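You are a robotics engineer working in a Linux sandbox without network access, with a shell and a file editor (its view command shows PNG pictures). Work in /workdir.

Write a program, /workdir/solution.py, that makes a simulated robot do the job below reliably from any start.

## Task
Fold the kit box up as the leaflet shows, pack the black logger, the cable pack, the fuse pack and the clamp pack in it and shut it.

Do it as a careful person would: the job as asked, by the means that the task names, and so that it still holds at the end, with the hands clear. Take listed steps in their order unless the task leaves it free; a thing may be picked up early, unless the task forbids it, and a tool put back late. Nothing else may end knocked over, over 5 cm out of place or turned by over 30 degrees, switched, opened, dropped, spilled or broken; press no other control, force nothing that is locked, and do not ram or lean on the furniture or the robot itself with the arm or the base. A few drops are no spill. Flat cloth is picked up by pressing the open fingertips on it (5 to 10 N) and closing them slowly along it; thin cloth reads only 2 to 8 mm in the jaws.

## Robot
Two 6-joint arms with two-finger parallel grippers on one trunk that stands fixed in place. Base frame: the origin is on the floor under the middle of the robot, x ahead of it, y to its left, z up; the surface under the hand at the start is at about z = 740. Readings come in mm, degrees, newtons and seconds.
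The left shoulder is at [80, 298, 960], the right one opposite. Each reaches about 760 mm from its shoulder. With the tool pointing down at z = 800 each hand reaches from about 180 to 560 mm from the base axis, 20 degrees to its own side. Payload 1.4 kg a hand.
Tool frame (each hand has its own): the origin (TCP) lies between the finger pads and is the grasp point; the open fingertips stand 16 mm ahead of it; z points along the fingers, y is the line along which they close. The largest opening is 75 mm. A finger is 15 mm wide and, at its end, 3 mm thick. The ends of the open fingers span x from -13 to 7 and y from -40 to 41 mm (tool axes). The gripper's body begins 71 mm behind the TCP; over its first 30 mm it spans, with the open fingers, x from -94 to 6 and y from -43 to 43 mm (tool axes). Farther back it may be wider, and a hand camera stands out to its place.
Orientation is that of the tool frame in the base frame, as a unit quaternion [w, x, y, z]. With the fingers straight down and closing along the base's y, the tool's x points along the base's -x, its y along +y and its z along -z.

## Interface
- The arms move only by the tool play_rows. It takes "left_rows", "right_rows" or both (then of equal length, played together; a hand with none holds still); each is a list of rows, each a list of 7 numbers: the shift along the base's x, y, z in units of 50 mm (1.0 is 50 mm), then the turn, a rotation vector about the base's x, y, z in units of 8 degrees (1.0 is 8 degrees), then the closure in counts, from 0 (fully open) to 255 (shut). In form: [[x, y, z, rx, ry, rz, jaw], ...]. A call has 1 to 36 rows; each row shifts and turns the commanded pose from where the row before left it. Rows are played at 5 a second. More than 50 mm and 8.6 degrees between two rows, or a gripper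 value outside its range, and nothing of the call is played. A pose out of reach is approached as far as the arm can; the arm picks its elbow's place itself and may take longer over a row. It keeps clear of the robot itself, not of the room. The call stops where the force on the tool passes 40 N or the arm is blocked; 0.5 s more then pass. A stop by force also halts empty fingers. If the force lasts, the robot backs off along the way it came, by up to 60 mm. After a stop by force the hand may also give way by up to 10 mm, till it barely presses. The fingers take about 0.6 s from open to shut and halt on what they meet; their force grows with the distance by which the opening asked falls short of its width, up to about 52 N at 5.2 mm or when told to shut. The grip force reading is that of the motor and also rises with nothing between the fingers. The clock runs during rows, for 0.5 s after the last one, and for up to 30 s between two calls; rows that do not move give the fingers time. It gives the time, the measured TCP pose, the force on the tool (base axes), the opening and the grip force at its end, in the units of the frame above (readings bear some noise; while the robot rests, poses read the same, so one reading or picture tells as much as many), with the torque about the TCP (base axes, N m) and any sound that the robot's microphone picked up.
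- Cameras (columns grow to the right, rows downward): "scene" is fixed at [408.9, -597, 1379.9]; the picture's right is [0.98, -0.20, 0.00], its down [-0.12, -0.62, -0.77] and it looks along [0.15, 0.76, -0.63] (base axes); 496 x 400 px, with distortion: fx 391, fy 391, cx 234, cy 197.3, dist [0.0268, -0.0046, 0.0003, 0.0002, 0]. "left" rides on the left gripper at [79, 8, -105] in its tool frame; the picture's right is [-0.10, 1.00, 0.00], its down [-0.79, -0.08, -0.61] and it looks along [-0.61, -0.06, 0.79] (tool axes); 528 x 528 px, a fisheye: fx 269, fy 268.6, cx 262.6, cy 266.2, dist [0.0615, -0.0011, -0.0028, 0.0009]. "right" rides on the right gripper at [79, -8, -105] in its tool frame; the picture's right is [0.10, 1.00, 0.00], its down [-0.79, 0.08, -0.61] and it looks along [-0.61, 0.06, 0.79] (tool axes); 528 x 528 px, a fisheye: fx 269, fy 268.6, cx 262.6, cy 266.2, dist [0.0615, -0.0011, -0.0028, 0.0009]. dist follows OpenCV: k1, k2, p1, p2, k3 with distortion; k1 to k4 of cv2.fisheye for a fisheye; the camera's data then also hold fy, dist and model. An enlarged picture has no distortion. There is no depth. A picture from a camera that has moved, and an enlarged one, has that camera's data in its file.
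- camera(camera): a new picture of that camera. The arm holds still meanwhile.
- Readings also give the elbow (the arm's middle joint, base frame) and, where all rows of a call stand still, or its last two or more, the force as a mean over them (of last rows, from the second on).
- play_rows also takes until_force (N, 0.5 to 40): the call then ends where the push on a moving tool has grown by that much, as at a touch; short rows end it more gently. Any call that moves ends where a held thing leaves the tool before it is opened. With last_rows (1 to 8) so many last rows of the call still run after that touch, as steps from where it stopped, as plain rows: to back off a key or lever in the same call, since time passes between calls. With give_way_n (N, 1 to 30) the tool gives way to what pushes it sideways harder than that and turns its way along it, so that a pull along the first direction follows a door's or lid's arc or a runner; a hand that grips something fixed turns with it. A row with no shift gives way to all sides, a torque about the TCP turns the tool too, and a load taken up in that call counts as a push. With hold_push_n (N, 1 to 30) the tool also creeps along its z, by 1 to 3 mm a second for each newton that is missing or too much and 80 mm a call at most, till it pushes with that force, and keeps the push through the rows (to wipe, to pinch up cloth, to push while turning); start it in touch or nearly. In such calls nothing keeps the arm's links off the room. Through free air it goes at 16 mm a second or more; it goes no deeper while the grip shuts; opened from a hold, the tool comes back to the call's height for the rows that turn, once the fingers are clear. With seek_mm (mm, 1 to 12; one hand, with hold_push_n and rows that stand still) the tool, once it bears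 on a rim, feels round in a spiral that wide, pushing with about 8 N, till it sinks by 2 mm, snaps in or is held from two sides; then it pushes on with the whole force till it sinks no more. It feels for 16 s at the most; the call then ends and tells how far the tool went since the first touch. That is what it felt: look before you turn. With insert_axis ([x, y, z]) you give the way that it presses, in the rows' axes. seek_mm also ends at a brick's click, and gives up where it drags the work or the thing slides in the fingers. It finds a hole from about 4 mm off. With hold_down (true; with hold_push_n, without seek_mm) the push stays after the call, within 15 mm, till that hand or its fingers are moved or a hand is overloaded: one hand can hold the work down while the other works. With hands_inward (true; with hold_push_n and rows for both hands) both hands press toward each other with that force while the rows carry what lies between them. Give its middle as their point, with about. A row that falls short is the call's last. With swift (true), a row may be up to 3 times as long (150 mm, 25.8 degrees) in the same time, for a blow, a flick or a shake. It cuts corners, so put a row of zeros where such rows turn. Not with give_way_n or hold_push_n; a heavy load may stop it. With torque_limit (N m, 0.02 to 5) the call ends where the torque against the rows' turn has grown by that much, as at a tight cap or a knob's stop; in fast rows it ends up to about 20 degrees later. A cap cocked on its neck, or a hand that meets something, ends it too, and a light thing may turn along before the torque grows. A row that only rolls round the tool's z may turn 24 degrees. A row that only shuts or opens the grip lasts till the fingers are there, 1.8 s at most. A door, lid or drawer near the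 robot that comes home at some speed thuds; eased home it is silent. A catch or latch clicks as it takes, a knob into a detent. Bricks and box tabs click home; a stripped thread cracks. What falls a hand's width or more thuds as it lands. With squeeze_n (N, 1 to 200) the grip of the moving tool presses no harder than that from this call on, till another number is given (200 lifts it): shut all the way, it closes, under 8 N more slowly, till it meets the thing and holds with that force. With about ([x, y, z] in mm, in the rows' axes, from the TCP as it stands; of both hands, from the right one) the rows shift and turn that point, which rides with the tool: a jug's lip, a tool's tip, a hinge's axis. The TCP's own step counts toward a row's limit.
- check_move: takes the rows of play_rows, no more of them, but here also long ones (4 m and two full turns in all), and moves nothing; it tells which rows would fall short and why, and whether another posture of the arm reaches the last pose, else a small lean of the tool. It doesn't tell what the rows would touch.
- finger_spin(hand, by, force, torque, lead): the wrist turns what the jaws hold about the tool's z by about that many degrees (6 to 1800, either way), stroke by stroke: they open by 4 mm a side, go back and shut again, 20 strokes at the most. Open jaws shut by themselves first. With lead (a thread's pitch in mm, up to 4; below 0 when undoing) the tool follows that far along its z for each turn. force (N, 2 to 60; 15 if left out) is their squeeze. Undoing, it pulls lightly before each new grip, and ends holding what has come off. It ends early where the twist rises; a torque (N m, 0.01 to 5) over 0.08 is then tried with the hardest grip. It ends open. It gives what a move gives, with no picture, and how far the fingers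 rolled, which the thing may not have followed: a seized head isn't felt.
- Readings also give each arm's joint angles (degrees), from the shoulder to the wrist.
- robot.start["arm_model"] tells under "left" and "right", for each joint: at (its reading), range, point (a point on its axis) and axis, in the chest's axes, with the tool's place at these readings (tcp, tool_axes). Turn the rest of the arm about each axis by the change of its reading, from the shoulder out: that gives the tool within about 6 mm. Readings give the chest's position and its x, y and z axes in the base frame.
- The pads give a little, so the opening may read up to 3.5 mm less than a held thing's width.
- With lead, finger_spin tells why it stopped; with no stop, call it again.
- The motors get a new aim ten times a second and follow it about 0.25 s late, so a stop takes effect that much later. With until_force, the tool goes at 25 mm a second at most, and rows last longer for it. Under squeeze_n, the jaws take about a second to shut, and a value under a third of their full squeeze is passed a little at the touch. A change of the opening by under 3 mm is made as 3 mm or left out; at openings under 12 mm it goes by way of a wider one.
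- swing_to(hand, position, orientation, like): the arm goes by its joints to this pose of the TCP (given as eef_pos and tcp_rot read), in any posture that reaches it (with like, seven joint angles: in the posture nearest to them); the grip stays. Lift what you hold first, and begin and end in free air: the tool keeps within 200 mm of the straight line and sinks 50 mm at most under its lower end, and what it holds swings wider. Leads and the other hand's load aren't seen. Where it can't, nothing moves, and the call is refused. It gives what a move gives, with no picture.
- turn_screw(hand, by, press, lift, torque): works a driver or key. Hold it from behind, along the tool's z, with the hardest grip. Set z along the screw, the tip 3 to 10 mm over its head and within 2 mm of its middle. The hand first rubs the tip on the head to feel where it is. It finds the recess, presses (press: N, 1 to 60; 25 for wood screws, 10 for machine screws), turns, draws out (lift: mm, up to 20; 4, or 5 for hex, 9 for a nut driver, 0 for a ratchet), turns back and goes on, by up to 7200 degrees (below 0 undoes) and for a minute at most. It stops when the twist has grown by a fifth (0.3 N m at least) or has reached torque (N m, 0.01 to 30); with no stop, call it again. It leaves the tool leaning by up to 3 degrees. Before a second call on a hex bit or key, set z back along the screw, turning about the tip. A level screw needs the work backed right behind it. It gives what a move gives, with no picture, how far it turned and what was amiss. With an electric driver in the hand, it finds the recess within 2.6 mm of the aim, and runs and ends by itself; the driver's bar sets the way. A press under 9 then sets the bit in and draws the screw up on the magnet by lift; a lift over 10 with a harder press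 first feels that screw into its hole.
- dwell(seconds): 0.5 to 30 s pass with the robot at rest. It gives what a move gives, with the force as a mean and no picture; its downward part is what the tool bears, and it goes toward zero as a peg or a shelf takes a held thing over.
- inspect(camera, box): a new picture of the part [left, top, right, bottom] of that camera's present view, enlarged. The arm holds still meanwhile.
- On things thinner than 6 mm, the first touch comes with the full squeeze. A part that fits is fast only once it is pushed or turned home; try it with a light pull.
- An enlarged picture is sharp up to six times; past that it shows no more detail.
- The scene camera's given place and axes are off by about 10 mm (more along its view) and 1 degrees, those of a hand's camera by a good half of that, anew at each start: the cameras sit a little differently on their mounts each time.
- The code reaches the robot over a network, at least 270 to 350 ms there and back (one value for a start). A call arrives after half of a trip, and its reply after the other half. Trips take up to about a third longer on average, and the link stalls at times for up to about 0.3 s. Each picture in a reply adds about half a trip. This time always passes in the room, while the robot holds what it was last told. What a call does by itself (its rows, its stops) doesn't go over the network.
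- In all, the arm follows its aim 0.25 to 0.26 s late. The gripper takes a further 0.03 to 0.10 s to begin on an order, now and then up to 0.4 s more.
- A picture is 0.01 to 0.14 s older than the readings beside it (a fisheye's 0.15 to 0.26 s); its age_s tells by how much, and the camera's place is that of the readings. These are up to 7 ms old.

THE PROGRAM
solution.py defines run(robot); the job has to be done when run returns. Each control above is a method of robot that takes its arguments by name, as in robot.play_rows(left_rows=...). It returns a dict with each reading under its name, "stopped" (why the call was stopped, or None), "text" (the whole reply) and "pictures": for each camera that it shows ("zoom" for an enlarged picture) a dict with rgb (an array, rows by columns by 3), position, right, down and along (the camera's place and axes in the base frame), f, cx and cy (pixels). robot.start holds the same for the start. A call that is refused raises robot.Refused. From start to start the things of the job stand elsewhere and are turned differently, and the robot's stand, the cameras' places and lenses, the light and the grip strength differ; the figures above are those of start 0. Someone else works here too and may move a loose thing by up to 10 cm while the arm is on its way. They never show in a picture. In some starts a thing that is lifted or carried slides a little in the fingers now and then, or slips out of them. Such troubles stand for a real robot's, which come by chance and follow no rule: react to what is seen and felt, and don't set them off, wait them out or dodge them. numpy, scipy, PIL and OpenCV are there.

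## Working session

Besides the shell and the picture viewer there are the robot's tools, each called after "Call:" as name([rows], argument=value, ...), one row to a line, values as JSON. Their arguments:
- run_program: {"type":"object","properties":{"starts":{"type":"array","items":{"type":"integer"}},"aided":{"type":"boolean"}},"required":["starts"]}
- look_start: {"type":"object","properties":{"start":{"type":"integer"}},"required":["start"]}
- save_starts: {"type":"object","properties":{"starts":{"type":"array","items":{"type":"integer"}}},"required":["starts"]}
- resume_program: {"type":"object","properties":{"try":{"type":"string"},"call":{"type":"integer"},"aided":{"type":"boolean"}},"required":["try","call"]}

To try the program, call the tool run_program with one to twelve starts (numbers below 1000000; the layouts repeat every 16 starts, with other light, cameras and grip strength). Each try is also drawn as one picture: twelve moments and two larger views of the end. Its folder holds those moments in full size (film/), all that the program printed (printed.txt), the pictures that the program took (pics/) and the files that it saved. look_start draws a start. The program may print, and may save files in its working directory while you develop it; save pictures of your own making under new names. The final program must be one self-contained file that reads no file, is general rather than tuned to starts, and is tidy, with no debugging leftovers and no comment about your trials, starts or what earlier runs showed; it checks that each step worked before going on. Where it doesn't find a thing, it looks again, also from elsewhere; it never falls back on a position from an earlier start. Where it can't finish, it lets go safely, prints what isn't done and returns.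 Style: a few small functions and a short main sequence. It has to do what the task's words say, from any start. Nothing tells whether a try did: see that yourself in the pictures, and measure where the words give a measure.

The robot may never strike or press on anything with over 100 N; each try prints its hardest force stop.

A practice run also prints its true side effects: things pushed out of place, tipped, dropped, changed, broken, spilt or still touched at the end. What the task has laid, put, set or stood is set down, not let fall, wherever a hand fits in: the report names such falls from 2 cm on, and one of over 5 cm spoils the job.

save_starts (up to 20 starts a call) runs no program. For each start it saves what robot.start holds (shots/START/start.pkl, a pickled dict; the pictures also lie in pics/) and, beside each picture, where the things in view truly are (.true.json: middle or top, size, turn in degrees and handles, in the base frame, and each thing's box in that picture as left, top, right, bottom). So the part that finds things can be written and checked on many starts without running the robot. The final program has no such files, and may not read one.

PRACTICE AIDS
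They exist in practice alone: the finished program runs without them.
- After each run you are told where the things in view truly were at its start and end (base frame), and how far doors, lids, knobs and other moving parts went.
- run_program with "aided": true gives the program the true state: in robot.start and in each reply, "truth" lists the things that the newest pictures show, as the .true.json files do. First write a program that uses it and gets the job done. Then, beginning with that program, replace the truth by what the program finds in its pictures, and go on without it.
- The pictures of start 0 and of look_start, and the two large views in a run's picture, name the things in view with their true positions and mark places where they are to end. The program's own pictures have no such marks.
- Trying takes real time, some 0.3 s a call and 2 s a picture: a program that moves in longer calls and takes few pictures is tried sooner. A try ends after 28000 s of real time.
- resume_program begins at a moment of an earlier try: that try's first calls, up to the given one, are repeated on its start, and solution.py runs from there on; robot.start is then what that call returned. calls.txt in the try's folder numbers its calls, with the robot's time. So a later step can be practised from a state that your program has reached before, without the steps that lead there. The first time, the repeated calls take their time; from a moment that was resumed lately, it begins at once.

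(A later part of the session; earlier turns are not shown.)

Call:
run_program(starts=[2003,3009,3010,3011,3012,3013,3014,3015,3017,3019,3021,3022], aided=false)

```text
start 2003: the program ran to its end; ended at 1409 s after 514 calls; force stops 0; side effects: none; picture: runs/127_start2003/film.png
truly, at the start (base frame, mm): kit box middle [416.0, 49.0, 741.0], turned 132.0 degrees; black logger middle [327.0, -356.0, 749.0], turned 165.0 degrees; kit box inside top [415.0, 48.0, 743.0], turned 132.0 degrees; cable pack middle [573.0, -333.0, 749.0], turned 0.0 degrees; fuse pack middle [496.0, 299.0, 748.0], turned 165.0 degrees; clamp pack middle [359.0, 284.0, 749.0], turned 56.0 degrees; kit box right side middle [338.0, 136.0, 741.0], turned to 0.0 degrees (shut 90.0, open 0.0); kit box right back ear middle [256.0, 61.0, 741.0], turned to 0.0 degrees (shut 90.0, open 0.0); kit box left lid wing middle [323.0, -177.0, 741.0], turned to 0.0 degrees (shut 90.0, open 0.0); kit box back wall middle [334.0, -25.0, 741.0], turned to -0.0 degrees (shut 90.0, open 0.0); kit box lid middle [255.0, -96.0, 741.0], turned to -0.0 degrees (shut 90.0, open 0.0); kit box right front ear middle [422.0, 211.0, 741.0], turned to -0.0 degrees (shut 90.0, open 0.0); kit box lid flap middle [179.0, -164.0, 741.0], turned to 0.0 degrees (shut 90.0, open 0.0); kit box left back ear middle [412.0, -111.0, 741.0], turned to 0.0 degrees (shut 90.0, open 0.0); kit box front wall middle [499.0, 124.0, 741.0], turned to -0.0 degrees (shut 90.0, open 0.0); kit box right lid wing middle [181.0, -20.0, 741.0], turned to 0.0 degrees (shut 90.0, open 0.0)
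truly, at the end (base frame, mm): kit box middle [380.0, 33.0, 741.0], turned -172.0 degrees; kit box inside top [380.0, 31.0, 743.0], turned -172.0 degrees; kit box wall top middle [369.0, 116.0, 791.0], turned to 88.8 degrees (shut 90.0, open 0.0); kit box front wall middle [368.0, 119.0, 766.0], turned to 89.4 degrees (shut 90.0, open 0.0); kit box inner wall middle [369.0, 112.0, 767.0], turned to 90.4 degrees (shut 90.0, open 0.0); kit box lid flap middle [370.0, 108.0, 764.0], turned to 85.1 degrees (shut 90.0, open 0.0); kit box back wall middle [391.0, -54.0, 766.0], turned to 87.6 degrees (shut 90.0, open 0.0); kit box lid middle [380.0, 26.0, 787.0], turned to 94.6 degrees (shut 90.0, open 0.0); kit box right side middle [289.0, 21.0, 766.0], turned to 91.0 degrees (shut 90.0, open 0.0); kit box right lid wing middle [295.0, 17.0, 768.0], turned to 92.6 degrees (shut 90.0, open 0.0); folded blue t-shirt middle [407.0, -586.0, 769.0], turned -89.0 degrees; folded blue t-shirt middle [424.0, -581.0, 749.0], turned -91.0 degrees; kit box left side middle [470.0, 45.0, 766.0], turned to 89.7 degrees (shut 90.0, open 0.0); kit box left lid wing middle [465.0, 40.0, 768.0], turned to 93.4 degrees (shut 90.0, open 0.0)
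truly, parts that move: kit box right side turns from 90 (shut) to 0 (open) degrees: 0 at the start, -0.1 to 141.2 on the way, 91 at the end; kit box right back ear turns from 90 (shut) to 0 (open) degrees: 0 at the start, -9.3 to 165.4 on the way, 89.5 at the end; kit box left lid wing turns from 90 (shut) to 0 (open) degrees: 0 at the start, -2.4 to 157.7 on the way, 93.4 at the end; kit box back wall turns from 90 (shut) to 0 (open) degrees: -0 at the start, -1.2 to 90.5 on the way, 87.6 at the end; kit box lid turns from 90 (shut) to 0 (open) degrees: -0 at the start, -0.8 to 94.6 on the way, 94.6 at the end; kit box right front ear turns from 90 (shut) to 0 (open) degrees: -0 at the start, -9.5 to 165.5 on the way, 89.6 at the end; kit box lid flap turns from 90 (shut) to 0 (open) degrees: 0 at the start, -13.8 to 137.3 on the way, 85.1 at the end; kit box left back ear turns from 90 (shut) to 0 (open) degrees: 0 at the start, -25.7 to 164 on the way, 89.4 at the end

start 3009: the program ran to its end; ended at 1439 s after 523 calls; force stops 0; side effects: none; picture: runs/127_start3009/film.png
truly, at the start (base frame, mm): kit box middle [454.0, 86.0, 741.0], turned 172.0 degrees; black logger middle [383.0, -314.0, 749.0], turned -25.0 degrees; kit box inside top [454.0, 84.0, 743.0], turned 172.0 degrees; cable pack middle [532.0, -316.0, 749.0], turned -177.0 degrees; fuse pack middle [395.0, 336.0, 748.0], turned 119.0 degrees; clamp pack middle [639.0, 270.0, 749.0], turned -58.0 degrees; kit box right lid wing middle [317.0, -117.0, 741.0], turned to 0.0 degrees (shut 90.0, open 0.0); kit box right back ear middle [323.0, -7.0, 741.0], turned to 0.0 degrees (shut 90.0, open 0.0); kit box lid middle [423.0, -129.0, 741.0], turned to 0.0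 degrees (shut 90.0, open 0.0); kit box back wall middle [438.0, -24.0, 741.0], turned to -0.0 degrees (shut 90.0, open 0.0); kit box lid flap middle [408.0, -230.0, 741.0], turned to 0.0 degrees (shut 90.0, open 0.0); kit box right side middle [339.0, 102.0, 741.0], turned to 0.0 degrees (shut 90.0, open 0.0); kit box right front ear middle [355.0, 214.0, 741.0], turned to -0.0 degrees (shut 90.0, open 0.0); kit box left lid wing middle [527.0, -148.0, 741.0], turned to 0.0 degrees (shut 90.0, open 0.0); kit box left back ear middle [553.0, -40.0, 741.0], turned to 0.0 degrees (shut 90.0, open 0.0); kit box front wall middle [470.0, 196.0, 741.0], turned to -0.0 degrees (shut 90.0, open 0.0)
truly, at the end (base frame, mm): kit box middle [371.0, 29.0, 741.0], turned -171.0 degrees; kit box inside top [371.0, 27.0, 743.0], turned -171.0 degrees; kit box wall top middle [357.0, 111.0, 791.0], turned to 88.7 degrees (shut 90.0, open 0.0); kit box front wall middle [357.0, 114.0, 766.0], turned to 89.4 degrees (shut 90.0, open 0.0); kit box inner wall middle [358.0, 107.0, 767.0], turned to 90.5 degrees (shut 90.0, open 0.0); kit box lid flap middle [359.0, 103.0, 764.0], turned to 85.6 degrees (shut 90.0, open 0.0); kit box right back ear middle [321.0, -64.0, 766.0], turned to 89.5 degrees (shut 90.0, open 0.0); kit box back wall middle [385.0, -58.0, 766.0], turned to 88.1 degrees (shut 90.0, open 0.0); folded blue t-shirt middle [457.0, -536.0, 769.0], turned -89.0 degrees; folded blue t-shirt middle [474.0, -531.0, 749.0], turned -91.0 degrees; kit box lid middle [372.0, 22.0, 787.0], turned to 94.2 degrees (shut 90.0, open 0.0); kit box right side middle [281.0, 14.0, 766.0], turned to 90.0 degrees (shut 90.0, open 0.0); kit box right lid wing middle [287.0, 11.0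, 768.0], turned to 93.5 degrees (shut 90.0, open 0.0); kit box left side middle [461.0, 43.0, 766.0], turned to 89.6 degrees (shut 90.0, open 0.0); kit box left lid wing middle [456.0, 38.0, 768.0], turned to 94.0 degrees (shut 90.0, open 0.0)
truly, parts that move: kit box right lid wing turns from 90 (shut) to 0 (open) degrees: 0 at the start, -2.4 to 157 on the way, 93.5 at the end; kit box right back ear turns from 90 (shut) to 0 (open) degrees: 0 at the start, -9.4 to 166.1 on the way, 89.5 at the end; kit box lid turns from 90 (shut) to 0 (open) degrees: 0 at the start, -0.7 to 94.2 on the way, 94.2 at the end; kit box back wall turns from 90 (shut) to 0 (open) degrees: -0 at the start, -1.2 to 90.5 on the way, 88.1 at the end; kit box lid flap turns from 90 (shut) to 0 (open) degrees: 0 at the start, -14.3 to 138.5 on the way, 85.6 at the end; kit box right side turns from 90 (shut) to 0 (open) degrees: 0 at the start, -0.1 to 141.4 on the way, 90 at the end; kit box right front ear turns from 90 (shut) to 0 (open) degrees: -0 at the start, -9.7 to 165.1 on the way, 89.6 at the end; kit box left lid wing turns from 90 (shut) to 0 (open) degrees: 0 at the start, -2.4 to 158.5 on the way, 94 at the end

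start 3010: the program ran to its end; ended at 1374 s after 498 calls; force stops 0; side effects: none; picture: runs/127_start3010/film.png
truly, at the start (base frame, mm): kit box middle [436.0, 92.0, 741.0], turned -161.0 degrees; black logger middle [360.0, -265.0, 749.0], turned 119.0 degrees; kit box inside top [436.0, 91.0, 743.0], turned -161.0 degrees; cable pack middle [669.0, -349.0, 749.0], turned -16.0 degrees; fuse pack middle [467.0, 374.0, 748.0], turned 107.0 degrees; clamp pack middle [586.0, 285.0, 749.0], turned -28.0 degrees; kit box right back ear middle [363.0, -51.0, 741.0], turned to 0.0 degrees (shut 90.0, open 0.0); kit box right front ear middle [289.0, 160.0, 741.0], turned to -0.0 degrees (shut 90.0, open 0.0); kit box right lid wing middle [409.0, -151.0, 741.0], turned to 0.0 degrees (shut 90.0, open 0.0); kit box right side middle [326.0, 54.0, 741.0], turned to 0.0 degrees (shut 90.0, open 0.0); kit box front wall middle [399.0, 197.0, 741.0], turned to -0.0 degrees (shut 90.0, open 0.0); kit box wall top middle [389.0, 224.0, 741.0], turned to -0.0 degrees (shut 90.0, open 0.0); kit box inner wall middle [380.0, 250.0, 741.0], turned to -0.0 degrees (shut 90.0, open 0.0); kit box back wall middle [473.0, -13.0, 741.0], turned to -0.0 degrees (shut 90.0, open 0.0); kit box lid middle [508.0, -112.0, 741.0], turned to 0.0 degrees (shut 90.0, open 0.0); kit box left front ear middle [508.0, 237.0, 741.0], turned to -0.0 degrees (shut 90.0, open 0.0)
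truly, at the end (base frame, mm): kit box middle [380.0, 24.0, 741.0], turned -172.0 degrees; kit box inside top [380.0, 22.0, 743.0], turned -172.0 degrees; kit box wall top middle [369.0, 107.0, 791.0], turned to 88.5 degrees (shut 90.0, open 0.0); kit box front wall middle [369.0, 110.0, 766.0], turned to 89.4 degrees (shut 90.0, open 0.0); kit box inner wall middle [370.0, 103.0, 767.0], turned to 90.6 degrees (shut 90.0, open 0.0); kit box lid flap middle [370.0, 99.0, 766.0], turned to 85.8 degrees (shut 90.0, open 0.0); kit box right back ear middle [328.0, -67.0, 766.0], turned to 89.5 degrees (shut 90.0, open 0.0); kit box back wall middle [392.0, -63.0, 766.0], turned to 87.5 degrees (shut 90.0, open 0.0); kit box lid middle [381.0, 17.0, 788.0], turned to 93.9 degrees (shut 90.0, open 0.0); kit box right side middle [290.0, 12.0, 766.0], turned to 90.3 degrees (shut 90.0, open 0.0); kit box right lid wing middle [296.0, 8.0, 769.0], turned to 93.2 degrees (shut 90.0, open 0.0); folded blue t-shirt middle [457.0, -586.0, 769.0], turned -89.0 degrees; folded blue t-shirt middle [474.0, -581.0, 749.0], turned -91.0 degrees; kit box left lid wing middle [465.0, 31.0, 769.0], turned to 94.7 degrees (shut 90.0, open 0.0); kit box left side middle [471.0, 36.0, 766.0], turned to 89.6 degrees (shut 90.0, open 0.0)
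truly, parts that move: kit box right back ear turns from 90 (shut) to 0 (open) degrees: 0 at the start, -8.8 to 165.5 on the way, 89.5 at the end; kit box right front ear turns from 90 (shut) to 0 (open) degrees: -0 at the start, -9 to 165.4 on the way, 89.6 at the end; kit box right lid wing turns from 90 (shut) to 0 (open) degrees: 0 at the start, -2.5 to 156.2 on the way, 93.2 at the end; kit box right side turns from 90 (shut) to 0 (open) degrees: 0 at the start, -0.2 to 140.9 on the way, 90.3 at the end; kit box front wall turns from 90 (shut) to 0 (open) degrees: -0 at the start, -0.2 to 90.6 on the way, 89.4 at the end; kit box wall top turns from 90 (shut) to 0 (open) degrees: -0 at the start, -0 to 97.8 on the way, 88.5 at the end; kit box inner wall turns from 90 (shut) to 0 (open) degrees: -0 at the start, -0 to 109.8 on the way, 90.6 at the end; kit box back wall turns from 90 (shut) to 0 (open) degrees: -0 at the start, -1.4 to 90.5 on the way, 87.5 at the end

start 3011: the program ran to its end; ended at 1373 s after 504 calls; force stops 0; side effects: none; picture: runs/127_start3011/film.png
truly, at the start (base frame, mm): kit box middle [416.0, 49.0, 741.0], turned 132.0 degrees; black logger middle [327.0, -356.0, 749.0], turned 165.0 degrees; kit box inside top [415.0, 48.0, 743.0], turned 132.0 degrees; cable pack middle [573.0, -333.0, 749.0], turned 0.0 degrees; fuse pack middle [496.0, 299.0, 748.0], turned 165.0 degrees; clamp pack middle [359.0, 284.0, 749.0], turned 56.0 degrees; kit box right side middle [338.0, 136.0, 741.0], turned to 0.0 degrees (shut 90.0, open 0.0); kit box lid middle [255.0, -96.0, 741.0], turned to -0.0 degrees (shut 90.0, open 0.0); kit box left lid wing middle [323.0, -177.0, 741.0], turned to 0.0 degrees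 (shut 90.0, open 0.0); kit box back wall middle [334.0, -25.0, 741.0], turned to -0.0 degrees (shut 90.0, open 0.0); kit box right front ear middle [422.0, 211.0, 741.0], turned to -0.0 degrees (shut 90.0, open 0.0); kit box left back ear middle [412.0, -111.0, 741.0], turned to 0.0 degrees (shut 90.0, open 0.0); kit box front wall middle [499.0, 124.0, 741.0], turned to -0.0 degrees (shut 90.0, open 0.0); kit box right back ear middle [256.0, 61.0, 741.0], turned to 0.0 degrees (shut 90.0, open 0.0); kit box lid flap middle [179.0, -164.0, 741.0], turned to 0.0 degrees (shut 90.0, open 0.0); kit box right lid wing middle [181.0, -20.0, 741.0], turned to 0.0 degrees (shut 90.0, open 0.0)
truly, at the end (base frame, mm): kit box middle [376.0, 28.0, 741.0], turned -172.0 degrees; kit box inside top [376.0, 26.0, 743.0], turned -172.0 degrees; kit box wall top middle [364.0, 111.0, 791.0], turned to 88.0 degrees (shut 90.0, open 0.0); kit box right front ear middle [302.0, 102.0, 766.0], turned to 89.6 degrees (shut 90.0, open 0.0); kit box front wall middle [363.0, 114.0, 766.0], turned to 89.4 degrees (shut 90.0, open 0.0); kit box inner wall middle [364.0, 107.0, 767.0], turned to 91.1 degrees (shut 90.0, open 0.0); kit box lid flap middle [365.0, 102.0, 764.0], turned to 85.0 degrees (shut 90.0, open 0.0); kit box right back ear middle [324.0, -64.0, 766.0], turned to 89.4 degrees (shut 90.0, open 0.0); kit box back wall middle [388.0, -59.0, 766.0], turned to 87.6 degrees (shut 90.0, open 0.0); kit box lid middle [377.0, 21.0, 787.0], turned to 94.7 degrees (shut 90.0, open 0.0); folded blue t-shirt middle [407.0, -586.0, 769.0], turned -89.0 degrees; kit box right side middle [285.0, 15.0, 766.0], turned to 90.2 degrees (shut 90.0, open 0.0); kit box right lid wing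 middle [291.0, 11.0, 768.0], turned to 93.0 degrees (shut 90.0, open 0.0); folded blue t-shirt middle [424.0, -581.0, 749.0], turned -91.0 degrees; kit box left side middle [466.0, 41.0, 766.0], turned to 89.7 degrees (shut 90.0, open 0.0); kit box left lid wing middle [462.0, 36.0, 768.0], turned to 91.3 degrees (shut 90.0, open 0.0)
truly, parts that move: kit box right side turns from 90 (shut) to 0 (open) degrees: 0 at the start, -0.1 to 139.1 on the way, 90.2 at the end; kit box lid turns from 90 (shut) to 0 (open) degrees: -0 at the start, -0.8 to 94.7 on the way, 94.7 at the end; kit box left lid wing turns from 90 (shut) to 0 (open) degrees: 0 at the start, -2.5 to 154.3 on the way, 91.3 at the end; kit box back wall turns from 90 (shut) to 0 (open) degrees: -0 at the start, -1.4 to 90.5 on the way, 87.6 at the end; kit box right front ear turns from 90 (shut) to 0 (open) degrees: -0 at the start, -5.5 to 165.3 on the way, 89.6 at the end; kit box left back ear turns from 90 (shut) to 0 (open) degrees: 0 at the start, -25.7 to 161.7 on the way, 89.4 at the end; kit box front wall turns from 90 (shut) to 0 (open) degrees: -0 at the start, -0.7 to 90.5 on the way, 89.4 at the end; kit box right back ear turns from 90 (shut) to 0 (open) degrees: 0 at the start, -5.9 to 166.4 on the way, 89.4 at the end

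start 3012: the program ran to its end; ended at 1507 s after 532 calls; force stops 1, the hardest at 40 N; side effects: none; picture: runs/127_start3012/film.png
truly, at the start (base frame, mm): kit box middle [344.0, 240.0, 741.0], turned -164.0 degrees; black logger middle [242.0, -141.0, 749.0], turned -90.0 degrees; kit box inside top [345.0, 239.0, 743.0], turned -164.0 degrees; cable pack middle [452.0, -201.0, 749.0], turned -13.0 degrees; fuse pack middle [381.0, 515.0, 748.0], turned -39.0 degrees; clamp pack middle [204.0, 436.0, 749.0], turned 12.0 degrees; kit box front wall middle [314.0, 348.0, 741.0], turned to -0.0 degrees (shut 90.0, open 0.0); kit box right back ear middle [263.0, 102.0, 741.0], turned to 0.0 degrees (shut 90.0, open 0.0); kit box wall top middle [306.0, 374.0, 741.0], turned to -0.0 degrees (shut 90.0, open 0.0); kit box right lid wing middle [302.0, -1.0, 741.0], turned to 0.0 degrees (shut 90.0, open 0.0); kit box inner wall middle [299.0, 401.0, 741.0], turned to -0.0 degrees (shut 90.0, open 0.0); kit box right front ear middle [202.0, 317.0, 741.0], turned to -0.0 degrees (shut 90.0, open 0.0); kit box left front ear middle [425.0, 380.0, 741.0], turned to -0.0 degrees (shut 90.0, open 0.0); kit box lid middle [404.0, 31.0, 741.0], turned to 0.0 degrees (shut 90.0, open 0.0); kit box back wall middle [375.0, 133.0, 741.0], turned to -0.0 degrees (shut 90.0, open 0.0); kit box right side middle [233.0, 209.0, 741.0], turned to 0.0 degrees (shut 90.0, open 0.0)
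truly, at the end (base frame, mm): kit box middle [380.0, 25.0, 741.0], turned -173.0 degrees; kit box inside top [380.0, 24.0, 743.0], turned -173.0 degrees; folded blue t-shirt middle [357.0, -436.0, 769.0], turned -89.0 degrees; folded blue t-shirt middle [374.0, -431.0, 749.0], turned -91.0 degrees; kit box wall top middle [370.0, 108.0, 791.0], turned to 86.7 degrees (shut 90.0, open 0.0); kit box right front ear middle [308.0, 101.0, 766.0], turned to 89.6 degrees (shut 90.0, open 0.0); kit box front wall middle [369.0, 112.0, 766.0], turned to 89.4 degrees (shut 90.0, open 0.0); kit box inner wall middle [370.0, 105.0, 767.0], turned to 92.5 degrees (shut 90.0, open 0.0); kit box lid flap middle [371.0, 100.0, 764.0], turned to 85.2 degrees (shut 90.0, open 0.0); kit box right back ear middle [326.0, -65.0, 766.0], turned to 89.4 degrees (shut 90.0, open 0.0); kit box back wall middle [390.0, -62.0, 766.0], turned to 87.6 degrees (shut 90.0, open 0.0); kit box lid middle [380.0, 18.0, 788.0], turned to 94.5 degrees (shut 90.0, open 0.0); kit box right side middle [289.0, 14.0, 766.0], turned to 89.9 degrees (shut 90.0, open 0.0); kit box right lid wing middle [294.0, 10.0, 768.0], turned to 90.3 degrees (shut 90.0, open 0.0); kit box left side middle [471.0, 37.0, 766.0], turned to 89.6 degrees (shut 90.0, open 0.0); kit box left lid wing middle [466.0, 31.0, 768.0], turned to 90.8 degrees (shut 90.0, open 0.0)
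truly, parts that move: kit box front wall turns from 90 (shut) to 0 (open) degrees: -0 at the start, -1.5 to 90.6 on the way, 89.4 at the end; kit box right back ear turns from 90 (shut) to 0 (open) degrees: 0 at the start, -7.8 to 164.7 on the way, 89.4 at the end; kit box wall top turns from 90 (shut) to 0 (open) degrees: -0 at the start, -0 to 98.3 on the way, 86.7 at the end; kit box right lid wing turns from 90 (shut) to 0 (open) degrees: 0 at the start, -2 to 152.1 on the way, 90.3 at the end; kit box inner wall turns from 90 (shut) to 0 (open) degrees: -0 at the start, -0 to 109.8 on the way, 92.5 at the end; kit box right front ear turns from 90 (shut) to 0 (open) degrees: -0 at the start, -7.8 to 165.3 on the way, 89.6 at the end; kit box left front ear turns from 90 (shut) to 0 (open) degrees: -0 at the start, -24 to 164.3 on the way, 89.6 at the end; kit box lid turns from 90 (shut) to 0 (open) degrees: 0 at the start, -0.8 to 94.5 on the way, 94.5 at the end

start 3013: the program ran to its end; ended at 1474 s after 526 calls; force stops 0; side effects: none; picture: runs/127_start3013/film.png
truly, at the start (base frame, mm): kit box middle [400.0, 219.0, 741.0], turned -159.0 degrees; black logger middle [360.0, -154.0, 749.0], turned -137.0 degrees; kit box inside top [401.0, 218.0, 743.0], turned -159.0 degrees; cable pack middle [561.0, -184.0, 749.0], turned 24.0 degrees; fuse pack middle [475.0, 432.0, 748.0], turned -168.0 degrees; clamp pack middle [317.0, 485.0, 749.0], turned 112.0 degrees; kit box right back ear middle [331.0, 74.0, 741.0], turned to 0.0 degrees (shut 90.0, open 0.0); kit box right lid wing middle [380.0, -25.0, 741.0], turned to 0.0 degrees (shut 90.0, open 0.0); kit box right front ear middle [252.0, 283.0, 741.0],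 turned to -0.0 degrees (shut 90.0, open 0.0); kit box right side middle [292.0, 178.0, 741.0], turned to 0.0 degrees (shut 90.0, open 0.0); kit box front wall middle [360.0, 323.0, 741.0], turned to -0.0 degrees (shut 90.0, open 0.0); kit box wall top middle [350.0, 349.0, 741.0], turned to -0.0 degrees (shut 90.0, open 0.0); kit box inner wall middle [341.0, 375.0, 741.0], turned to -0.0 degrees (shut 90.0, open 0.0); kit box back wall middle [440.0, 115.0, 741.0], turned to -0.0 degrees (shut 90.0, open 0.0); kit box lid middle [478.0, 16.0, 741.0], turned to 0.0 degrees (shut 90.0, open 0.0); kit box left front ear middle [468.0, 366.0, 741.0], turned to -0.0 degrees (shut 90.0, open 0.0)
truly, at the end (base frame, mm): kit box middle [375.0, 27.0, 741.0], turned -172.0 degrees; kit box inside top [376.0, 25.0, 743.0], turned -172.0 degrees; kit box wall top middle [364.0, 109.0, 791.0], turned to 86.2 degrees (shut 90.0, open 0.0); folded blue t-shirt middle [457.0, -436.0, 769.0], turned -89.0 degrees; kit box right front ear middle [302.0, 101.0, 766.0], turned to 89.6 degrees (shut 90.0, open 0.0); kit box front wall middle [364.0, 113.0, 766.0], turned to 89.4 degrees (shut 90.0, open 0.0); kit box inner wall middle [365.0, 106.0, 767.0], turned to 93.0 degrees (shut 90.0, open 0.0); kit box lid flap middle [365.0, 101.0, 766.0], turned to 85.7 degrees (shut 90.0, open 0.0); folded blue t-shirt middle [474.0, -431.0, 749.0], turned -91.0 degrees; kit box right back ear middle [323.0, -65.0, 766.0], turned to 89.4 degrees (shut 90.0, open 0.0); kit box back wall middle [387.0, -60.0, 766.0], turned to 87.5 degrees (shut 90.0, open 0.0); kit box lid middle [376.0, 20.0, 788.0], turned to 94.0 degrees (shut 90.0, open 0.0); kit box right side middle [285.0, 14.0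, 766.0], turned to 89.7 degrees (shut 90.0, open 0.0); kit box right lid wing middle [291.0, 11.0, 769.0], turned to 94.0 degrees (shut 90.0, open 0.0); kit box left lid wing middle [461.0, 34.0, 769.0], turned to 94.6 degrees (shut 90.0, open 0.0); kit box left side middle [466.0, 39.0, 766.0], turned to 89.6 degrees (shut 90.0, open 0.0)
truly, parts that move: kit box right back ear turns from 90 (shut) to 0 (open) degrees: 0 at the start, -9.1 to 165.7 on the way, 89.4 at the end; kit box right lid wing turns from 90 (shut) to 0 (open) degrees: 0 at the start, -1.3 to 157.7 on the way, 94 at the end; kit box right front ear turns from 90 (shut) to 0 (open) degrees: -0 at the start, -9.3 to 165.3 on the way, 89.6 at the end; kit box right side turns from 90 (shut) to 0 (open) degrees: 0 at the start, -0.1 to 140.9 on the way, 89.7 at the end; kit box front wall turns from 90 (shut) to 0 (open) degrees: -0 at the start, -5 to 90.6 on the way, 89.4 at the end; kit box wall top turns from 90 (shut) to 0 (open) degrees: -0 at the start, -0 to 97.8 on the way, 86.2 at the end; kit box inner wall turns from 90 (shut) to 0 (open) degrees: -0 at the start, -0 to 109.1 on the way, 93 at the end; kit box back wall turns from 90 (shut) to 0 (open) degrees: -0 at the start, -1.9 to 90.5 on the way, 87.5 at the end

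start 3014: the program ran to its end; ended at 1514 s after 522 calls; force stops 0; side effects: none; picture: runs/127_start3014/film.png
truly, at the start (base frame, mm): kit box middle [346.0, 183.0, 741.0], turned 153.0 degrees; black logger middle [345.0, -210.0, 749.0], turned -23.0 degrees; kit box inside top [345.0, 181.0, 743.0], turned 153.0 degrees; cable pack middle [532.0, -251.0, 749.0], turned 174.0 degrees; fuse pack middle [247.0, 401.0, 748.0], turned 104.0 degrees; clamp pack middle [344.0, 457.0, 749.0], turned -165.0 degrees; kit box lid middle [246.0, -10.0, 741.0], turned to 0.0 degrees (shut 90.0, open 0.0); kit box back wall middle [295.0, 84.0, 741.0], turned to -0.0 degrees (shut 90.0, open 0.0); kit box left lid wing middle [339.0, -62.0, 741.0], turned to 0.0 degrees (shut 90.0, open 0.0); kit box right front ear middle [294.0, 336.0, 741.0], turned to -0.0 degrees (shut 90.0, open 0.0); kit box right side middle [243.0, 236.0, 741.0], turned to 0.0 degrees (shut 90.0, open 0.0); kit box lid flap middle [200.0, -100.0, 741.0], turned to 0.0 degrees (shut 90.0, open 0.0); kit box right lid wing middle [151.0, 35.0, 741.0], turned to 0.0 degrees (shut 90.0, open 0.0); kit box left back ear middle [398.0, 31.0, 741.0], turned to 0.0 degrees (shut 90.0, open 0.0); kit box right back ear middle [192.0, 138.0, 741.0], turned to 0.0 degrees (shut 90.0, open 0.0); kit box front wall middle [397.0, 282.0, 741.0], turned to -0.0 degrees (shut 90.0, open 0.0)
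truly, at the end (base frame, mm): kit box middle [384.0, 37.0, 741.0], turned -170.0 degrees; kit box inside top [385.0, 35.0, 743.0], turned -170.0 degrees; folded blue t-shirt middle [357.0, -486.0, 769.0], turned -89.0 degrees; kit box wall top middle [370.0, 119.0, 791.0], turned to 88.2 degrees (shut 90.0, open 0.0); folded blue t-shirt middle [374.0, -481.0, 749.0], turned -91.0 degrees; kit box front wall middle [369.0, 122.0, 766.0], turned to 89.4 degrees (shut 90.0, open 0.0); kit box inner wall middle [371.0, 115.0, 767.0], turned to 91.0 degrees (shut 90.0, open 0.0); kit box lid flap middle [371.0, 111.0, 764.0], turned to 85.4 degrees (shut 90.0, open 0.0); kit box right back ear middle [336.0, -57.0, 766.0], turned to 89.5 degrees (shut 90.0, open 0.0); kit box back wall middle [400.0, -50.0, 766.0], turned to 87.8 degrees (shut 90.0, open 0.0); kit box lid middle [386.0, 30.0, 787.0], turned to 94.4 degrees (shut 90.0, open 0.0); kit box right side middle [295.0, 21.0, 766.0], turned to 90.4 degrees (shut 90.0, open 0.0); kit box right lid wing middle [301.0, 17.0, 768.0], turned to 94.0 degrees (shut 90.0, open 0.0); kit box left side middle [475.0, 52.0, 766.0], turned to 89.6 degrees (shut 90.0, open 0.0)
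truly, parts that move: kit box lid turns from 90 (shut) to 0 (open) degrees: 0 at the start, -0.8 to 94.4 on the way, 94.4 at the end; kit box back wall turns from 90 (shut) to 0 (open) degrees: -0 at the start, -2 to 90.5 on the way, 87.8 at the end; kit box left lid wing turns from 90 (shut) to 0 (open) degrees: 0 at the start, -2 to 159.3 on the way, 94.6 at the end; kit box right front ear turns from 90 (shut) to 0 (open) degrees: -0 at the start, -5.6 to 164.9 on the way, 89.6 at the end; kit box right side turns from 90 (shut) to 0 (open) degrees: 0 at the start, -0.1 to 139 on the way, 90.4 at the end; kit box lid flap turns from 90 (shut) to 0 (open) degrees: 0 at the start, -14.4 to 137.7 on the way, 85.4 at the end; kit box right lid wing turns from 90 (shut) to 0 (open) degrees: 0 at the start, -1.9 to 159.8 on the way, 94 at the end; kit box left back ear turns from 90 (shut) to 0 (open) degrees: 0 at the start, -25.9 to 163.3 on the way, 89.4 at the end

start 3015: the program ran to its end; ended at 1479 s after 568 calls; force stops 1, the hardest at 40 N; side effects: none; picture: runs/127_start3015/film.png
truly, at the start (base frame, mm): kit box middle [420.0, 97.0, 741.0], turned 148.0 degrees; black logger middle [368.0, -262.0, 749.0], turned -9.0 degrees; kit box inside top [419.0, 96.0, 743.0], turned 148.0 degrees; cable pack middle [264.0, -296.0, 749.0], turned -1.0 degrees; fuse pack middle [284.0, 385.0, 748.0], turned -162.0 degrees; clamp pack middle [298.0, 290.0, 749.0], turned 3.0 degrees; kit box lid middle [305.0, -87.0, 741.0], turned to 0.0 degrees (shut 90.0, open 0.0); kit box left lid wing middle [393.0, -146.0, 741.0], turned to 0.0 degrees (shut 90.0, open 0.0); kit box lid flap middle [251.0, -174.0, 741.0], turned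 to 0.0 degrees (shut 90.0, open 0.0); kit box back wall middle [361.0, 3.0, 741.0], turned to -0.0 degrees (shut 90.0, open 0.0); kit box right lid wing middle [213.0, -34.0, 741.0], turned to 0.0 degrees (shut 90.0, open 0.0); kit box left back ear middle [460.0, -58.0, 741.0], turned to 0.0 degrees (shut 90.0, open 0.0); kit box right side middle [321.0, 158.0, 741.0], turned to 0.0 degrees (shut 90.0, open 0.0); kit box right back ear middle [263.0, 64.0, 741.0], turned to 0.0 degrees (shut 90.0, open 0.0); kit box right front ear middle [380.0, 254.0, 741.0], turned to -0.0 degrees (shut 90.0, open 0.0); kit box left side middle [518.0, 36.0, 741.0], turned to 0.0 degrees (shut 90.0, open 0.0)
truly, at the end (base frame, mm): kit box middle [384.0, 42.0, 741.0], turned -168.0 degrees; kit box inside top [384.0, 40.0, 743.0], turned -168.0 degrees; kit box wall top middle [366.0, 124.0, 791.0], turned to 90.1 degrees (shut 90.0, open 0.0); kit box front wall middle [365.0, 127.0, 766.0], turned to 89.4 degrees (shut 90.0, open 0.0); kit box inner wall middle [367.0, 120.0, 766.0], turned to 89.1 degrees (shut 90.0, open 0.0); kit box lid flap middle [368.0, 116.0, 764.0], turned to 85.5 degrees (shut 90.0, open 0.0); kit box right back ear middle [340.0, -53.0, 766.0], turned to 89.5 degrees (shut 90.0, open 0.0); folded blue t-shirt middle [407.0, -536.0, 769.0], turned -89.0 degrees; kit box back wall middle [403.0, -43.0, 766.0], turned to 87.9 degrees (shut 90.0, open 0.0); folded blue t-shirt middle [424.0, -531.0, 749.0], turned -91.0 degrees; kit box lid middle [385.0, 36.0, 787.0], turned to 94.3 degrees (shut 90.0, open 0.0); kit box right side middle [295.0, 22.0, 766.0], turned to 90.3 degrees (shut 90.0, open 0.0); kit box right lid wing middle [301.0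, 19.0, 768.0], turned to 93.7 degrees (shut 90.0, open 0.0); kit box left side middle [473.0, 62.0, 766.0], turned to 89.6 degrees (shut 90.0, open 0.0); kit box left lid wing middle [469.0, 57.0, 768.0], turned to 92.7 degrees (shut 90.0, open 0.0)
truly, parts that move: kit box lid turns from 90 (shut) to 0 (open) degrees: 0 at the start, -0.7 to 94.3 on the way, 94.3 at the end; kit box left lid wing turns from 90 (shut) to 0 (open) degrees: 0 at the start, -2.1 to 156.2 on the way, 92.7 at the end; kit box lid flap turns from 90 (shut) to 0 (open) degrees: 0 at the start, -13.8 to 138.8 on the way, 85.5 at the end; kit box back wall turns from 90 (shut) to 0 (open) degrees: -0 at the start, -1.4 to 90.5 on the way, 87.9 at the end; kit box right lid wing turns from 90 (shut) to 0 (open) degrees: 0 at the start, -1.6 to 157.6 on the way, 93.7 at the end; kit box left back ear turns from 90 (shut) to 0 (open) degrees: 0 at the start, -26.1 to 163.5 on the way, 89.4 at the end; kit box right side turns from 90 (shut) to 0 (open) degrees: 0 at the start, -0.1 to 138.9 on the way, 90.3 at the end; kit box right back ear turns from 90 (shut) to 0 (open) degrees: 0 at the start, -5.5 to 166.6 on the way, 89.5 at the end

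start 3017: the program ran to its end; ended at 1350 s after 502 calls; force stops 0; side effects: none; picture: runs/127_start3017/film.png
truly, at the start (base frame, mm): kit box middle [353.0, 188.0, 741.0], turned 173.0 degrees; black logger middle [377.0, -212.0, 749.0], turned -164.0 degrees; kit box inside top [352.0, 186.0, 743.0], turned 173.0 degrees; cable pack middle [495.0, -160.0, 749.0], turned 111.0 degrees; fuse pack middle [430.0, 445.0, 748.0], turned -4.0 degrees; clamp pack middle [474.0, 512.0, 749.0], turned -1.0 degrees; kit box right lid wing middle [221.0, -19.0, 741.0], turned to 0.0 degrees (shut 90.0, open 0.0); kit box lid middle [327.0, -28.0, 741.0], turned to 0.0 degrees (shut 90.0, open 0.0); kit box back wall middle [339.0, 77.0, 741.0], turned to -0.0 degrees (shut 90.0, open 0.0); kit box right back ear middle [224.0, 91.0, 741.0], turned to 0.0 degrees (shut 90.0, open 0.0); kit box lid flap middle [315.0, -129.0, 741.0], turned to 0.0 degrees (shut 90.0, open 0.0); kit box front wall middle [366.0, 298.0, 741.0], turned to -0.0 degrees (shut 90.0, open 0.0); kit box right side middle [237.0, 201.0, 741.0], turned to 0.0 degrees (shut 90.0, open 0.0); kit box right front ear middle [251.0, 313.0, 741.0], turned to -0.0 degrees (shut 90.0, open 0.0); kit box wall top middle [369.0, 326.0, 741.0], turned to -0.0 degrees (shut 90.0, open 0.0); kit box left lid wing middle [432.0, -44.0, 741.0], turned to 0.0 degrees (shut 90.0, open 0.0)
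truly, at the end (base frame, mm): kit box middle [373.0, 36.0, 741.0], turned -171.0 degrees; kit box inside top [373.0, 34.0, 743.0], turned -171.0 degrees; folded blue t-shirt middle [407.0, -436.0, 769.0], turned -89.0 degrees; folded blue t-shirt middle [424.0, -431.0, 749.0], turned -91.0 degrees; kit box wall top middle [360.0, 118.0, 791.0], turned to 86.8 degrees (shut 90.0, open 0.0); kit box right front ear middle [298.0, 108.0, 766.0], turned to 89.6 degrees (shut 90.0, open 0.0); kit box front wall middle [359.0, 121.0, 766.0], turned to 89.4 degrees (shut 90.0, open 0.0); kit box inner wall middle [361.0, 114.0, 767.0], turned to 92.4 degrees (shut 90.0, open 0.0); kit box lid flap middle [361.0, 110.0, 764.0], turned to 85.7 degrees (shut 90.0, open 0.0); kit box right back ear middle [323.0, -57.0, 766.0], turned to 89.5 degrees (shut 90.0, open 0.0); kit box back wall middle [387.0, -51.0, 766.0], turned to 88.2 degrees (shut 90.0, open 0.0); kit box lid middle [374.0, 29.0, 787.0], turned to 94.1 degrees (shut 90.0, open 0.0); kit box right side middle [283.0, 21.0, 766.0], turned to 89.6 degrees (shut 90.0, open 0.0); kit box right lid wing middle [288.0, 18.0, 768.0], turned to 91.3 degrees (shut 90.0, open 0.0); kit box left side middle [464.0, 50.0, 766.0], turned to 89.6 degrees (shut 90.0, open 0.0); kit box left lid wing middle [459.0, 45.0, 768.0], turned to 93.6 degrees (shut 90.0, open 0.0)
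truly, parts that move: kit box right lid wing turns from 90 (shut) to 0 (open) degrees: 0 at the start, -2.3 to 153.9 on the way, 91.3 at the end; kit box lid turns from 90 (shut) to 0 (open) degrees: 0 at the start, -0.8 to 94.1 on the way, 94.1 at the end; kit box back wall turns from 90 (shut) to 0 (open) degrees: -0 at the start, -2.9 to 90.5 on the way, 88.2 at the end; kit box right back ear turns from 90 (shut) to 0 (open) degrees: 0 at the start, -3.6 to 164.4 on the way, 89.5 at the end; kit box lid flap turns from 90 (shut) to 0 (open) degrees: 0 at the start, -13.7 to 137.2 on the way, 85.7 at the end; kit box front wall turns from 90 (shut) to 0 (open) degrees: -0 at the start, -0.3 to 90.5 on the way, 89.4 at the end; kit box right side turns from 90 (shut) to 0 (open) degrees: 0 at the start, 0 to 137.5 on the way, 89.6 at the end; kit box right front ear turns from 90 (shut) to 0 (open) degrees: -0 at the start, -3.1 to 165.4 on the way, 89.6 at the end

start 3019: the program ran to its end; ended at 1387 s after 496 calls; force stops 0; side effects: none; picture: runs/127_start3019/film.png
truly, at the start (base frame, mm): kit box middle [473.0, 58.0, 741.0], turned 171.0 degrees; black logger middle [418.0, -344.0, 749.0], turned 47.0 degrees; kit box inside top [473.0, 57.0, 743.0], turned 171.0 degrees; cable pack middle [549.0, -354.0, 749.0], turned 173.0 degrees; fuse pack middle [401.0, 353.0, 748.0], turned 62.0 degrees; clamp pack middle [647.0, 337.0, 749.0], turned -83.0 degrees; kit box right back ear middle [341.0, -33.0, 741.0], turned to 0.0 degrees (shut 90.0, open 0.0); kit box right lid wing middle [334.0, -143.0, 741.0], turned to 0.0 degrees (shut 90.0, open 0.0); kit box right front ear middle [376.0, 188.0, 741.0], turned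 to -0.0 degrees (shut 90.0, open 0.0); kit box right side middle [358.0, 77.0, 741.0], turned to 0.0 degrees (shut 90.0, open 0.0); kit box back wall middle [456.0, -51.0, 741.0], turned to -0.0 degrees (shut 90.0, open 0.0); kit box lid middle [439.0, -156.0, 741.0], turned to 0.0 degrees (shut 90.0, open 0.0); kit box front wall middle [491.0, 168.0, 741.0], turned to -0.0 degrees (shut 90.0, open 0.0); kit box wall top middle [495.0, 196.0, 741.0], turned to -0.0 degrees (shut 90.0, open 0.0); kit box inner wall middle [499.0, 223.0, 741.0], turned to -0.0 degrees (shut 90.0, open 0.0); kit box lid flap middle [423.0, -256.0, 741.0], turned to 0.0 degrees (shut 90.0, open 0.0)
truly, at the end (base frame, mm): kit box middle [378.0, 32.0, 741.0], turned -172.0 degrees; kit box inside top [378.0, 31.0, 743.0], turned -172.0 degrees; kit box wall top middle [365.0, 115.0, 791.0], turned to 87.3 degrees (shut 90.0, open 0.0); kit box front wall middle [365.0, 118.0, 766.0], turned to 89.4 degrees (shut 90.0, open 0.0); kit box inner wall middle [366.0, 111.0, 767.0], turned to 91.8 degrees (shut 90.0, open 0.0); kit box lid flap middle [367.0, 107.0, 764.0], turned to 85.0 degrees (shut 90.0, open 0.0); kit box back wall middle [390.0, -54.0, 766.0], turned to 87.6 degrees (shut 90.0, open 0.0); kit box lid middle [379.0, 25.0, 787.0], turned to 94.7 degrees (shut 90.0, open 0.0); kit box right side middle [288.0, 19.0, 766.0], turned to 91.1 degrees (shut 90.0, open 0.0); kit box right lid wing middle [294.0, 15.0, 768.0], turned to 95.1 degrees (shut 90.0, open 0.0); kit box left side middle [468.0, 46.0, 766.0], turned to 89.6 degrees (shut 90.0, open 0.0); folded blue t-shirt middle [507.0, -586.0, 769.0], turned -89.0 degrees; folded blue t-shirt middle [524.0, -581.0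, 749.0], turned -91.0 degrees
truly, parts that move: kit box right back ear turns from 90 (shut) to 0 (open) degrees: 0 at the start, -5.7 to 166.4 on the way, 89.5 at the end; kit box right lid wing turns from 90 (shut) to 0 (open) degrees: 0 at the start, -1.6 to 159.5 on the way, 95.1 at the end; kit box right front ear turns from 90 (shut) to 0 (open) degrees: -0 at the start, -5.4 to 165.4 on the way, 89.6 at the end; kit box right side turns from 90 (shut) to 0 (open) degrees: 0 at the start, -0.1 to 139.2 on the way, 91.1 at the end; kit box back wall turns from 90 (shut) to 0 (open) degrees: -0 at the start, -1.2 to 90.5 on the way, 87.6 at the end; kit box lid turns from 90 (shut) to 0 (open) degrees: 0 at the start, -0.7 to 94.7 on the way, 94.7 at the end; kit box front wall turns from 90 (shut) to 0 (open) degrees: -0 at the start, -0.3 to 90.6 on the way, 89.4 at the end; kit box wall top turns from 90 (shut) to 0 (open) degrees: -0 at the start, -0 to 98 on the way, 87.3 at the end

start 3021: the program ran to its end; ended at 1315 s after 456 calls; force stops 0; side effects: none; picture: runs/127_start3021/film.png
truly, at the start (base frame, mm): kit box middle [443.0, 120.0, 741.0], turned -173.0 degrees; black logger middle [343.0, -296.0, 749.0], turned 59.0 degrees; kit box inside top [443.0, 119.0, 743.0], turned -173.0 degrees; cable pack middle [537.0, -328.0, 749.0], turned 2.0 degrees; fuse pack middle [352.0, 429.0, 748.0], turned 20.0 degrees; clamp pack middle [482.0, 400.0, 749.0], turned -171.0 degrees; kit box inner wall middle [423.0, 286.0, 741.0], turned to -0.0 degrees (shut 90.0, open 0.0); kit box wall top middle [427.0, 258.0, 741.0], turned to -0.0 degrees (shut 90.0, open 0.0); kit box front wall middle [430.0, 231.0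, 741.0], turned to -0.0 degrees (shut 90.0, open 0.0); kit box right back ear middle [341.0, -3.0, 741.0], turned to 0.0 degrees (shut 90.0, open 0.0); kit box right front ear middle [315.0, 218.0, 741.0], turned to -0.0 degrees (shut 90.0, open 0.0); kit box right lid wing middle [364.0, -111.0, 741.0], turned to 0.0 degrees (shut 90.0, open 0.0); kit box right side middle [328.0, 107.0, 741.0], turned to 0.0 degrees (shut 90.0, open 0.0); kit box left front ear middle [545.0, 245.0, 741.0], turned to -0.0 degrees (shut 90.0, open 0.0); kit box back wall middle [456.0, 10.0, 741.0], turned to -0.0 degrees (shut 90.0, open 0.0); kit box lid middle [468.0, -96.0, 741.0], turned to 0.0 degrees (shut 90.0, open 0.0)
truly, at the end (base frame, mm): kit box middle [386.0, 26.0, 741.0], turned -172.0 degrees; kit box inside top [386.0, 24.0, 743.0], turned -172.0 degrees; kit box wall top middle [375.0, 108.0, 791.0], turned to 88.2 degrees (shut 90.0, open 0.0); kit box right front ear middle [313.0, 100.0, 766.0], turned to 89.6 degrees (shut 90.0, open 0.0); kit box front wall middle [375.0, 112.0, 766.0], turned to 89.4 degrees (shut 90.0, open 0.0); kit box inner wall middle [376.0, 105.0, 767.0], turned to 90.9 degrees (shut 90.0, open 0.0); kit box lid flap middle [376.0, 100.0, 764.0], turned to 85.2 degrees (shut 90.0, open 0.0); kit box right back ear middle [334.0, -66.0, 766.0], turned to 89.4 degrees (shut 90.0, open 0.0); folded blue t-shirt middle [457.0, -536.0, 769.0], turned -89.0 degrees; kit box back wall middle [398.0, -61.0, 766.0], turned to 87.6 degrees (shut 90.0, open 0.0); folded blue t-shirt middle [474.0, -531.0, 749.0], turned -91.0 degrees; kit box lid middle [387.0, 19.0, 787.0], turned to 94.5 degrees (shut 90.0, open 0.0); kit box right side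 middle [295.0, 13.0, 766.0], turned to 89.7 degrees (shut 90.0, open 0.0); kit box right lid wing middle [300.0, 9.0, 768.0], turned to 88.7 degrees (shut 90.0, open 0.0); kit box left side middle [477.0, 38.0, 766.0], turned to 89.6 degrees (shut 90.0, open 0.0); kit box left lid wing middle [472.0, 33.0, 768.0], turned to 93.9 degrees (shut 90.0, open 0.0)
truly, parts that move: kit box inner wall turns from 90 (shut) to 0 (open) degrees: -0 at the start, -0 to 110 on the way, 90.9 at the end; kit box wall top turns from 90 (shut) to 0 (open) degrees: -0 at the start, -0 to 97.8 on the way, 88.2 at the end; kit box front wall turns from 90 (shut) to 0 (open) degrees: -0 at the start, -0.1 to 90.6 on the way, 89.4 at the end; kit box right back ear turns from 90 (shut) to 0 (open) degrees: 0 at the start, -8.6 to 164.2 on the way, 89.4 at the end; kit box right front ear turns from 90 (shut) to 0 (open) degrees: -0 at the start, -8.7 to 164.8 on the way, 89.6 at the end; kit box right lid wing turns from 90 (shut) to 0 (open) degrees: 0 at the start, -2.6 to 149.1 on the way, 88.7 at the end; kit box right side turns from 90 (shut) to 0 (open) degrees: 0 at the start, 0 to 140.7 on the way, 89.7 at the end; kit box left front ear turns from 90 (shut) to 0 (open) degrees: -0 at the start, -32.8 to 164.2 on the way, 89.6 at the end

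start 3022: the program ran to its end; ended at 1367 s after 485 calls; force stops 0; side effects: none; picture: runs/127_start3022/film.png
truly, at the start (base frame, mm): kit box middle [500.0, 137.0, 741.0], turned 176.0 degrees; black logger middle [329.0, -218.0, 749.0], turned 121.0 degrees; kit box inside top [500.0, 135.0, 743.0], turned 176.0 degrees; cable pack middle [552.0, -273.0, 749.0], turned 14.0 degrees; fuse pack middle [358.0, 442.0, 748.0], turned 47.0 degrees; clamp pack middle [552.0, 472.0, 749.0], turned -34.0 degrees; kit box right front ear middle [391.0, 256.0, 741.0], turned to -0.0 degrees (shut 90.0, open 0.0); kit box right lid wing middle [381.0, -76.0, 741.0], turned to 0.0 degrees (shut 90.0, open 0.0); kit box right side middle [384.0, 144.0, 741.0], turned to 0.0 degrees (shut 90.0, open 0.0); kit box right back ear middle [378.0, 34.0, 741.0], turned to 0.0 degrees (shut 90.0, open 0.0); kit box front wall middle [507.0, 248.0, 741.0], turned to -0.0 degrees (shut 90.0, open 0.0); kit box lid middle [487.0, -80.0, 741.0], turned to 0.0 degrees (shut 90.0, open 0.0); kit box wall top middle [509.0, 276.0, 741.0], turned to -0.0 degrees (shut 90.0, open 0.0); kit box inner wall middle [510.0, 303.0, 741.0], turned to 0.0 degrees (shut 90.0, open 0.0); kit box lid flap middle [481.0, -181.0, 741.0], turned to 0.0 degrees (shut 90.0, open 0.0); kit box back wall middle [493.0, 26.0, 741.0], turned to -0.0 degrees (shut 90.0, open 0.0)
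truly, at the end (base frame, mm): kit box middle [390.0, 27.0, 741.0], turned -171.0 degrees; kit box inside top [390.0, 25.0, 743.0], turned -171.0 degrees; kit box wall top middle [376.0, 109.0, 791.0], turned to 87.7 degrees (shut 90.0, open 0.0); kit box right front ear middle [315.0, 99.0, 766.0], turned to 89.6 degrees (shut 90.0, open 0.0); kit box front wall middle [376.0, 112.0, 766.0], turned to 89.4 degrees (shut 90.0, open 0.0); kit box inner wall middle [377.0, 105.0, 767.0], turned to 91.5 degrees (shut 90.0, open 0.0); kit box lid flap middle [378.0, 101.0, 764.0], turned to 85.7 degrees (shut 90.0, open 0.0); folded blue t-shirt middle [457.0, -486.0, 769.0], turned -89.0 degrees; folded blue t-shirt middle [474.0, -481.0, 749.0], turned -91.0 degrees; kit box right back ear middle [340.0, -66.0, 766.0], turned to 89.5 degrees (shut 90.0, open 0.0); kit box back wall middle [404.0, -60.0, 766.0], turned to 88.1 degrees (shut 90.0, open 0.0); kit box lid middle [391.0, 20.0, 787.0], turned to 94.2 degrees (shut 90.0, open 0.0); kit box right side middle [299.0, 12.0, 766.0], turned to 89.6 degrees (shut 90.0, open 0.0); kit box right lid wing middle [306.0, 9.0, 768.0], turned to 93.5 degrees (shut 90.0, open 0.0); kit box left side middle [480.0, 41.0, 766.0], turned to 89.6 degrees (shut 90.0, open 0.0); kit box left lid wing middle [475.0, 36.0, 768.0], turned to 94.7 degrees (shut 90.0, open 0.0)
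truly, parts that move: kit box right front ear turns from 90 (shut) to 0 (open) degrees: -0 at the start, -6.6 to 164.7 on the way, 89.6 at the end; kit box right lid wing turns from 90 (shut) to 0 (open) degrees: 0 at the start, -2.1 to 157 on the way, 93.5 at the end; kit box right side turns from 90 (shut) to 0 (open) degrees: 0 at the start, 0 to 139.9 on the way, 89.6 at the end; kit box right back ear turns from 90 (shut) to 0 (open) degrees: 0 at the start, -6.8 to 162.9 on the way, 89.5 at the end; kit box front wall turns from 90 (shut) to 0 (open) degrees: -0 at the start, -3.1 to 90.6 on the way, 89.4 at the end; kit box lid turns from 90 (shut) to 0 (open) degrees: 0 at the start, -1.1 to 94.2 on the way, 94.2 at the end; kit box wall top turns from 90 (shut) to 0 (open) degrees: -0 at the start, -0 to 97.4 on the way, 87.7 at the end; kit box inner wall turns from 90 (shut) to 0 (open) degrees: 0 at the start, 0 to 110.3 on the way, 91.5 at the end
```

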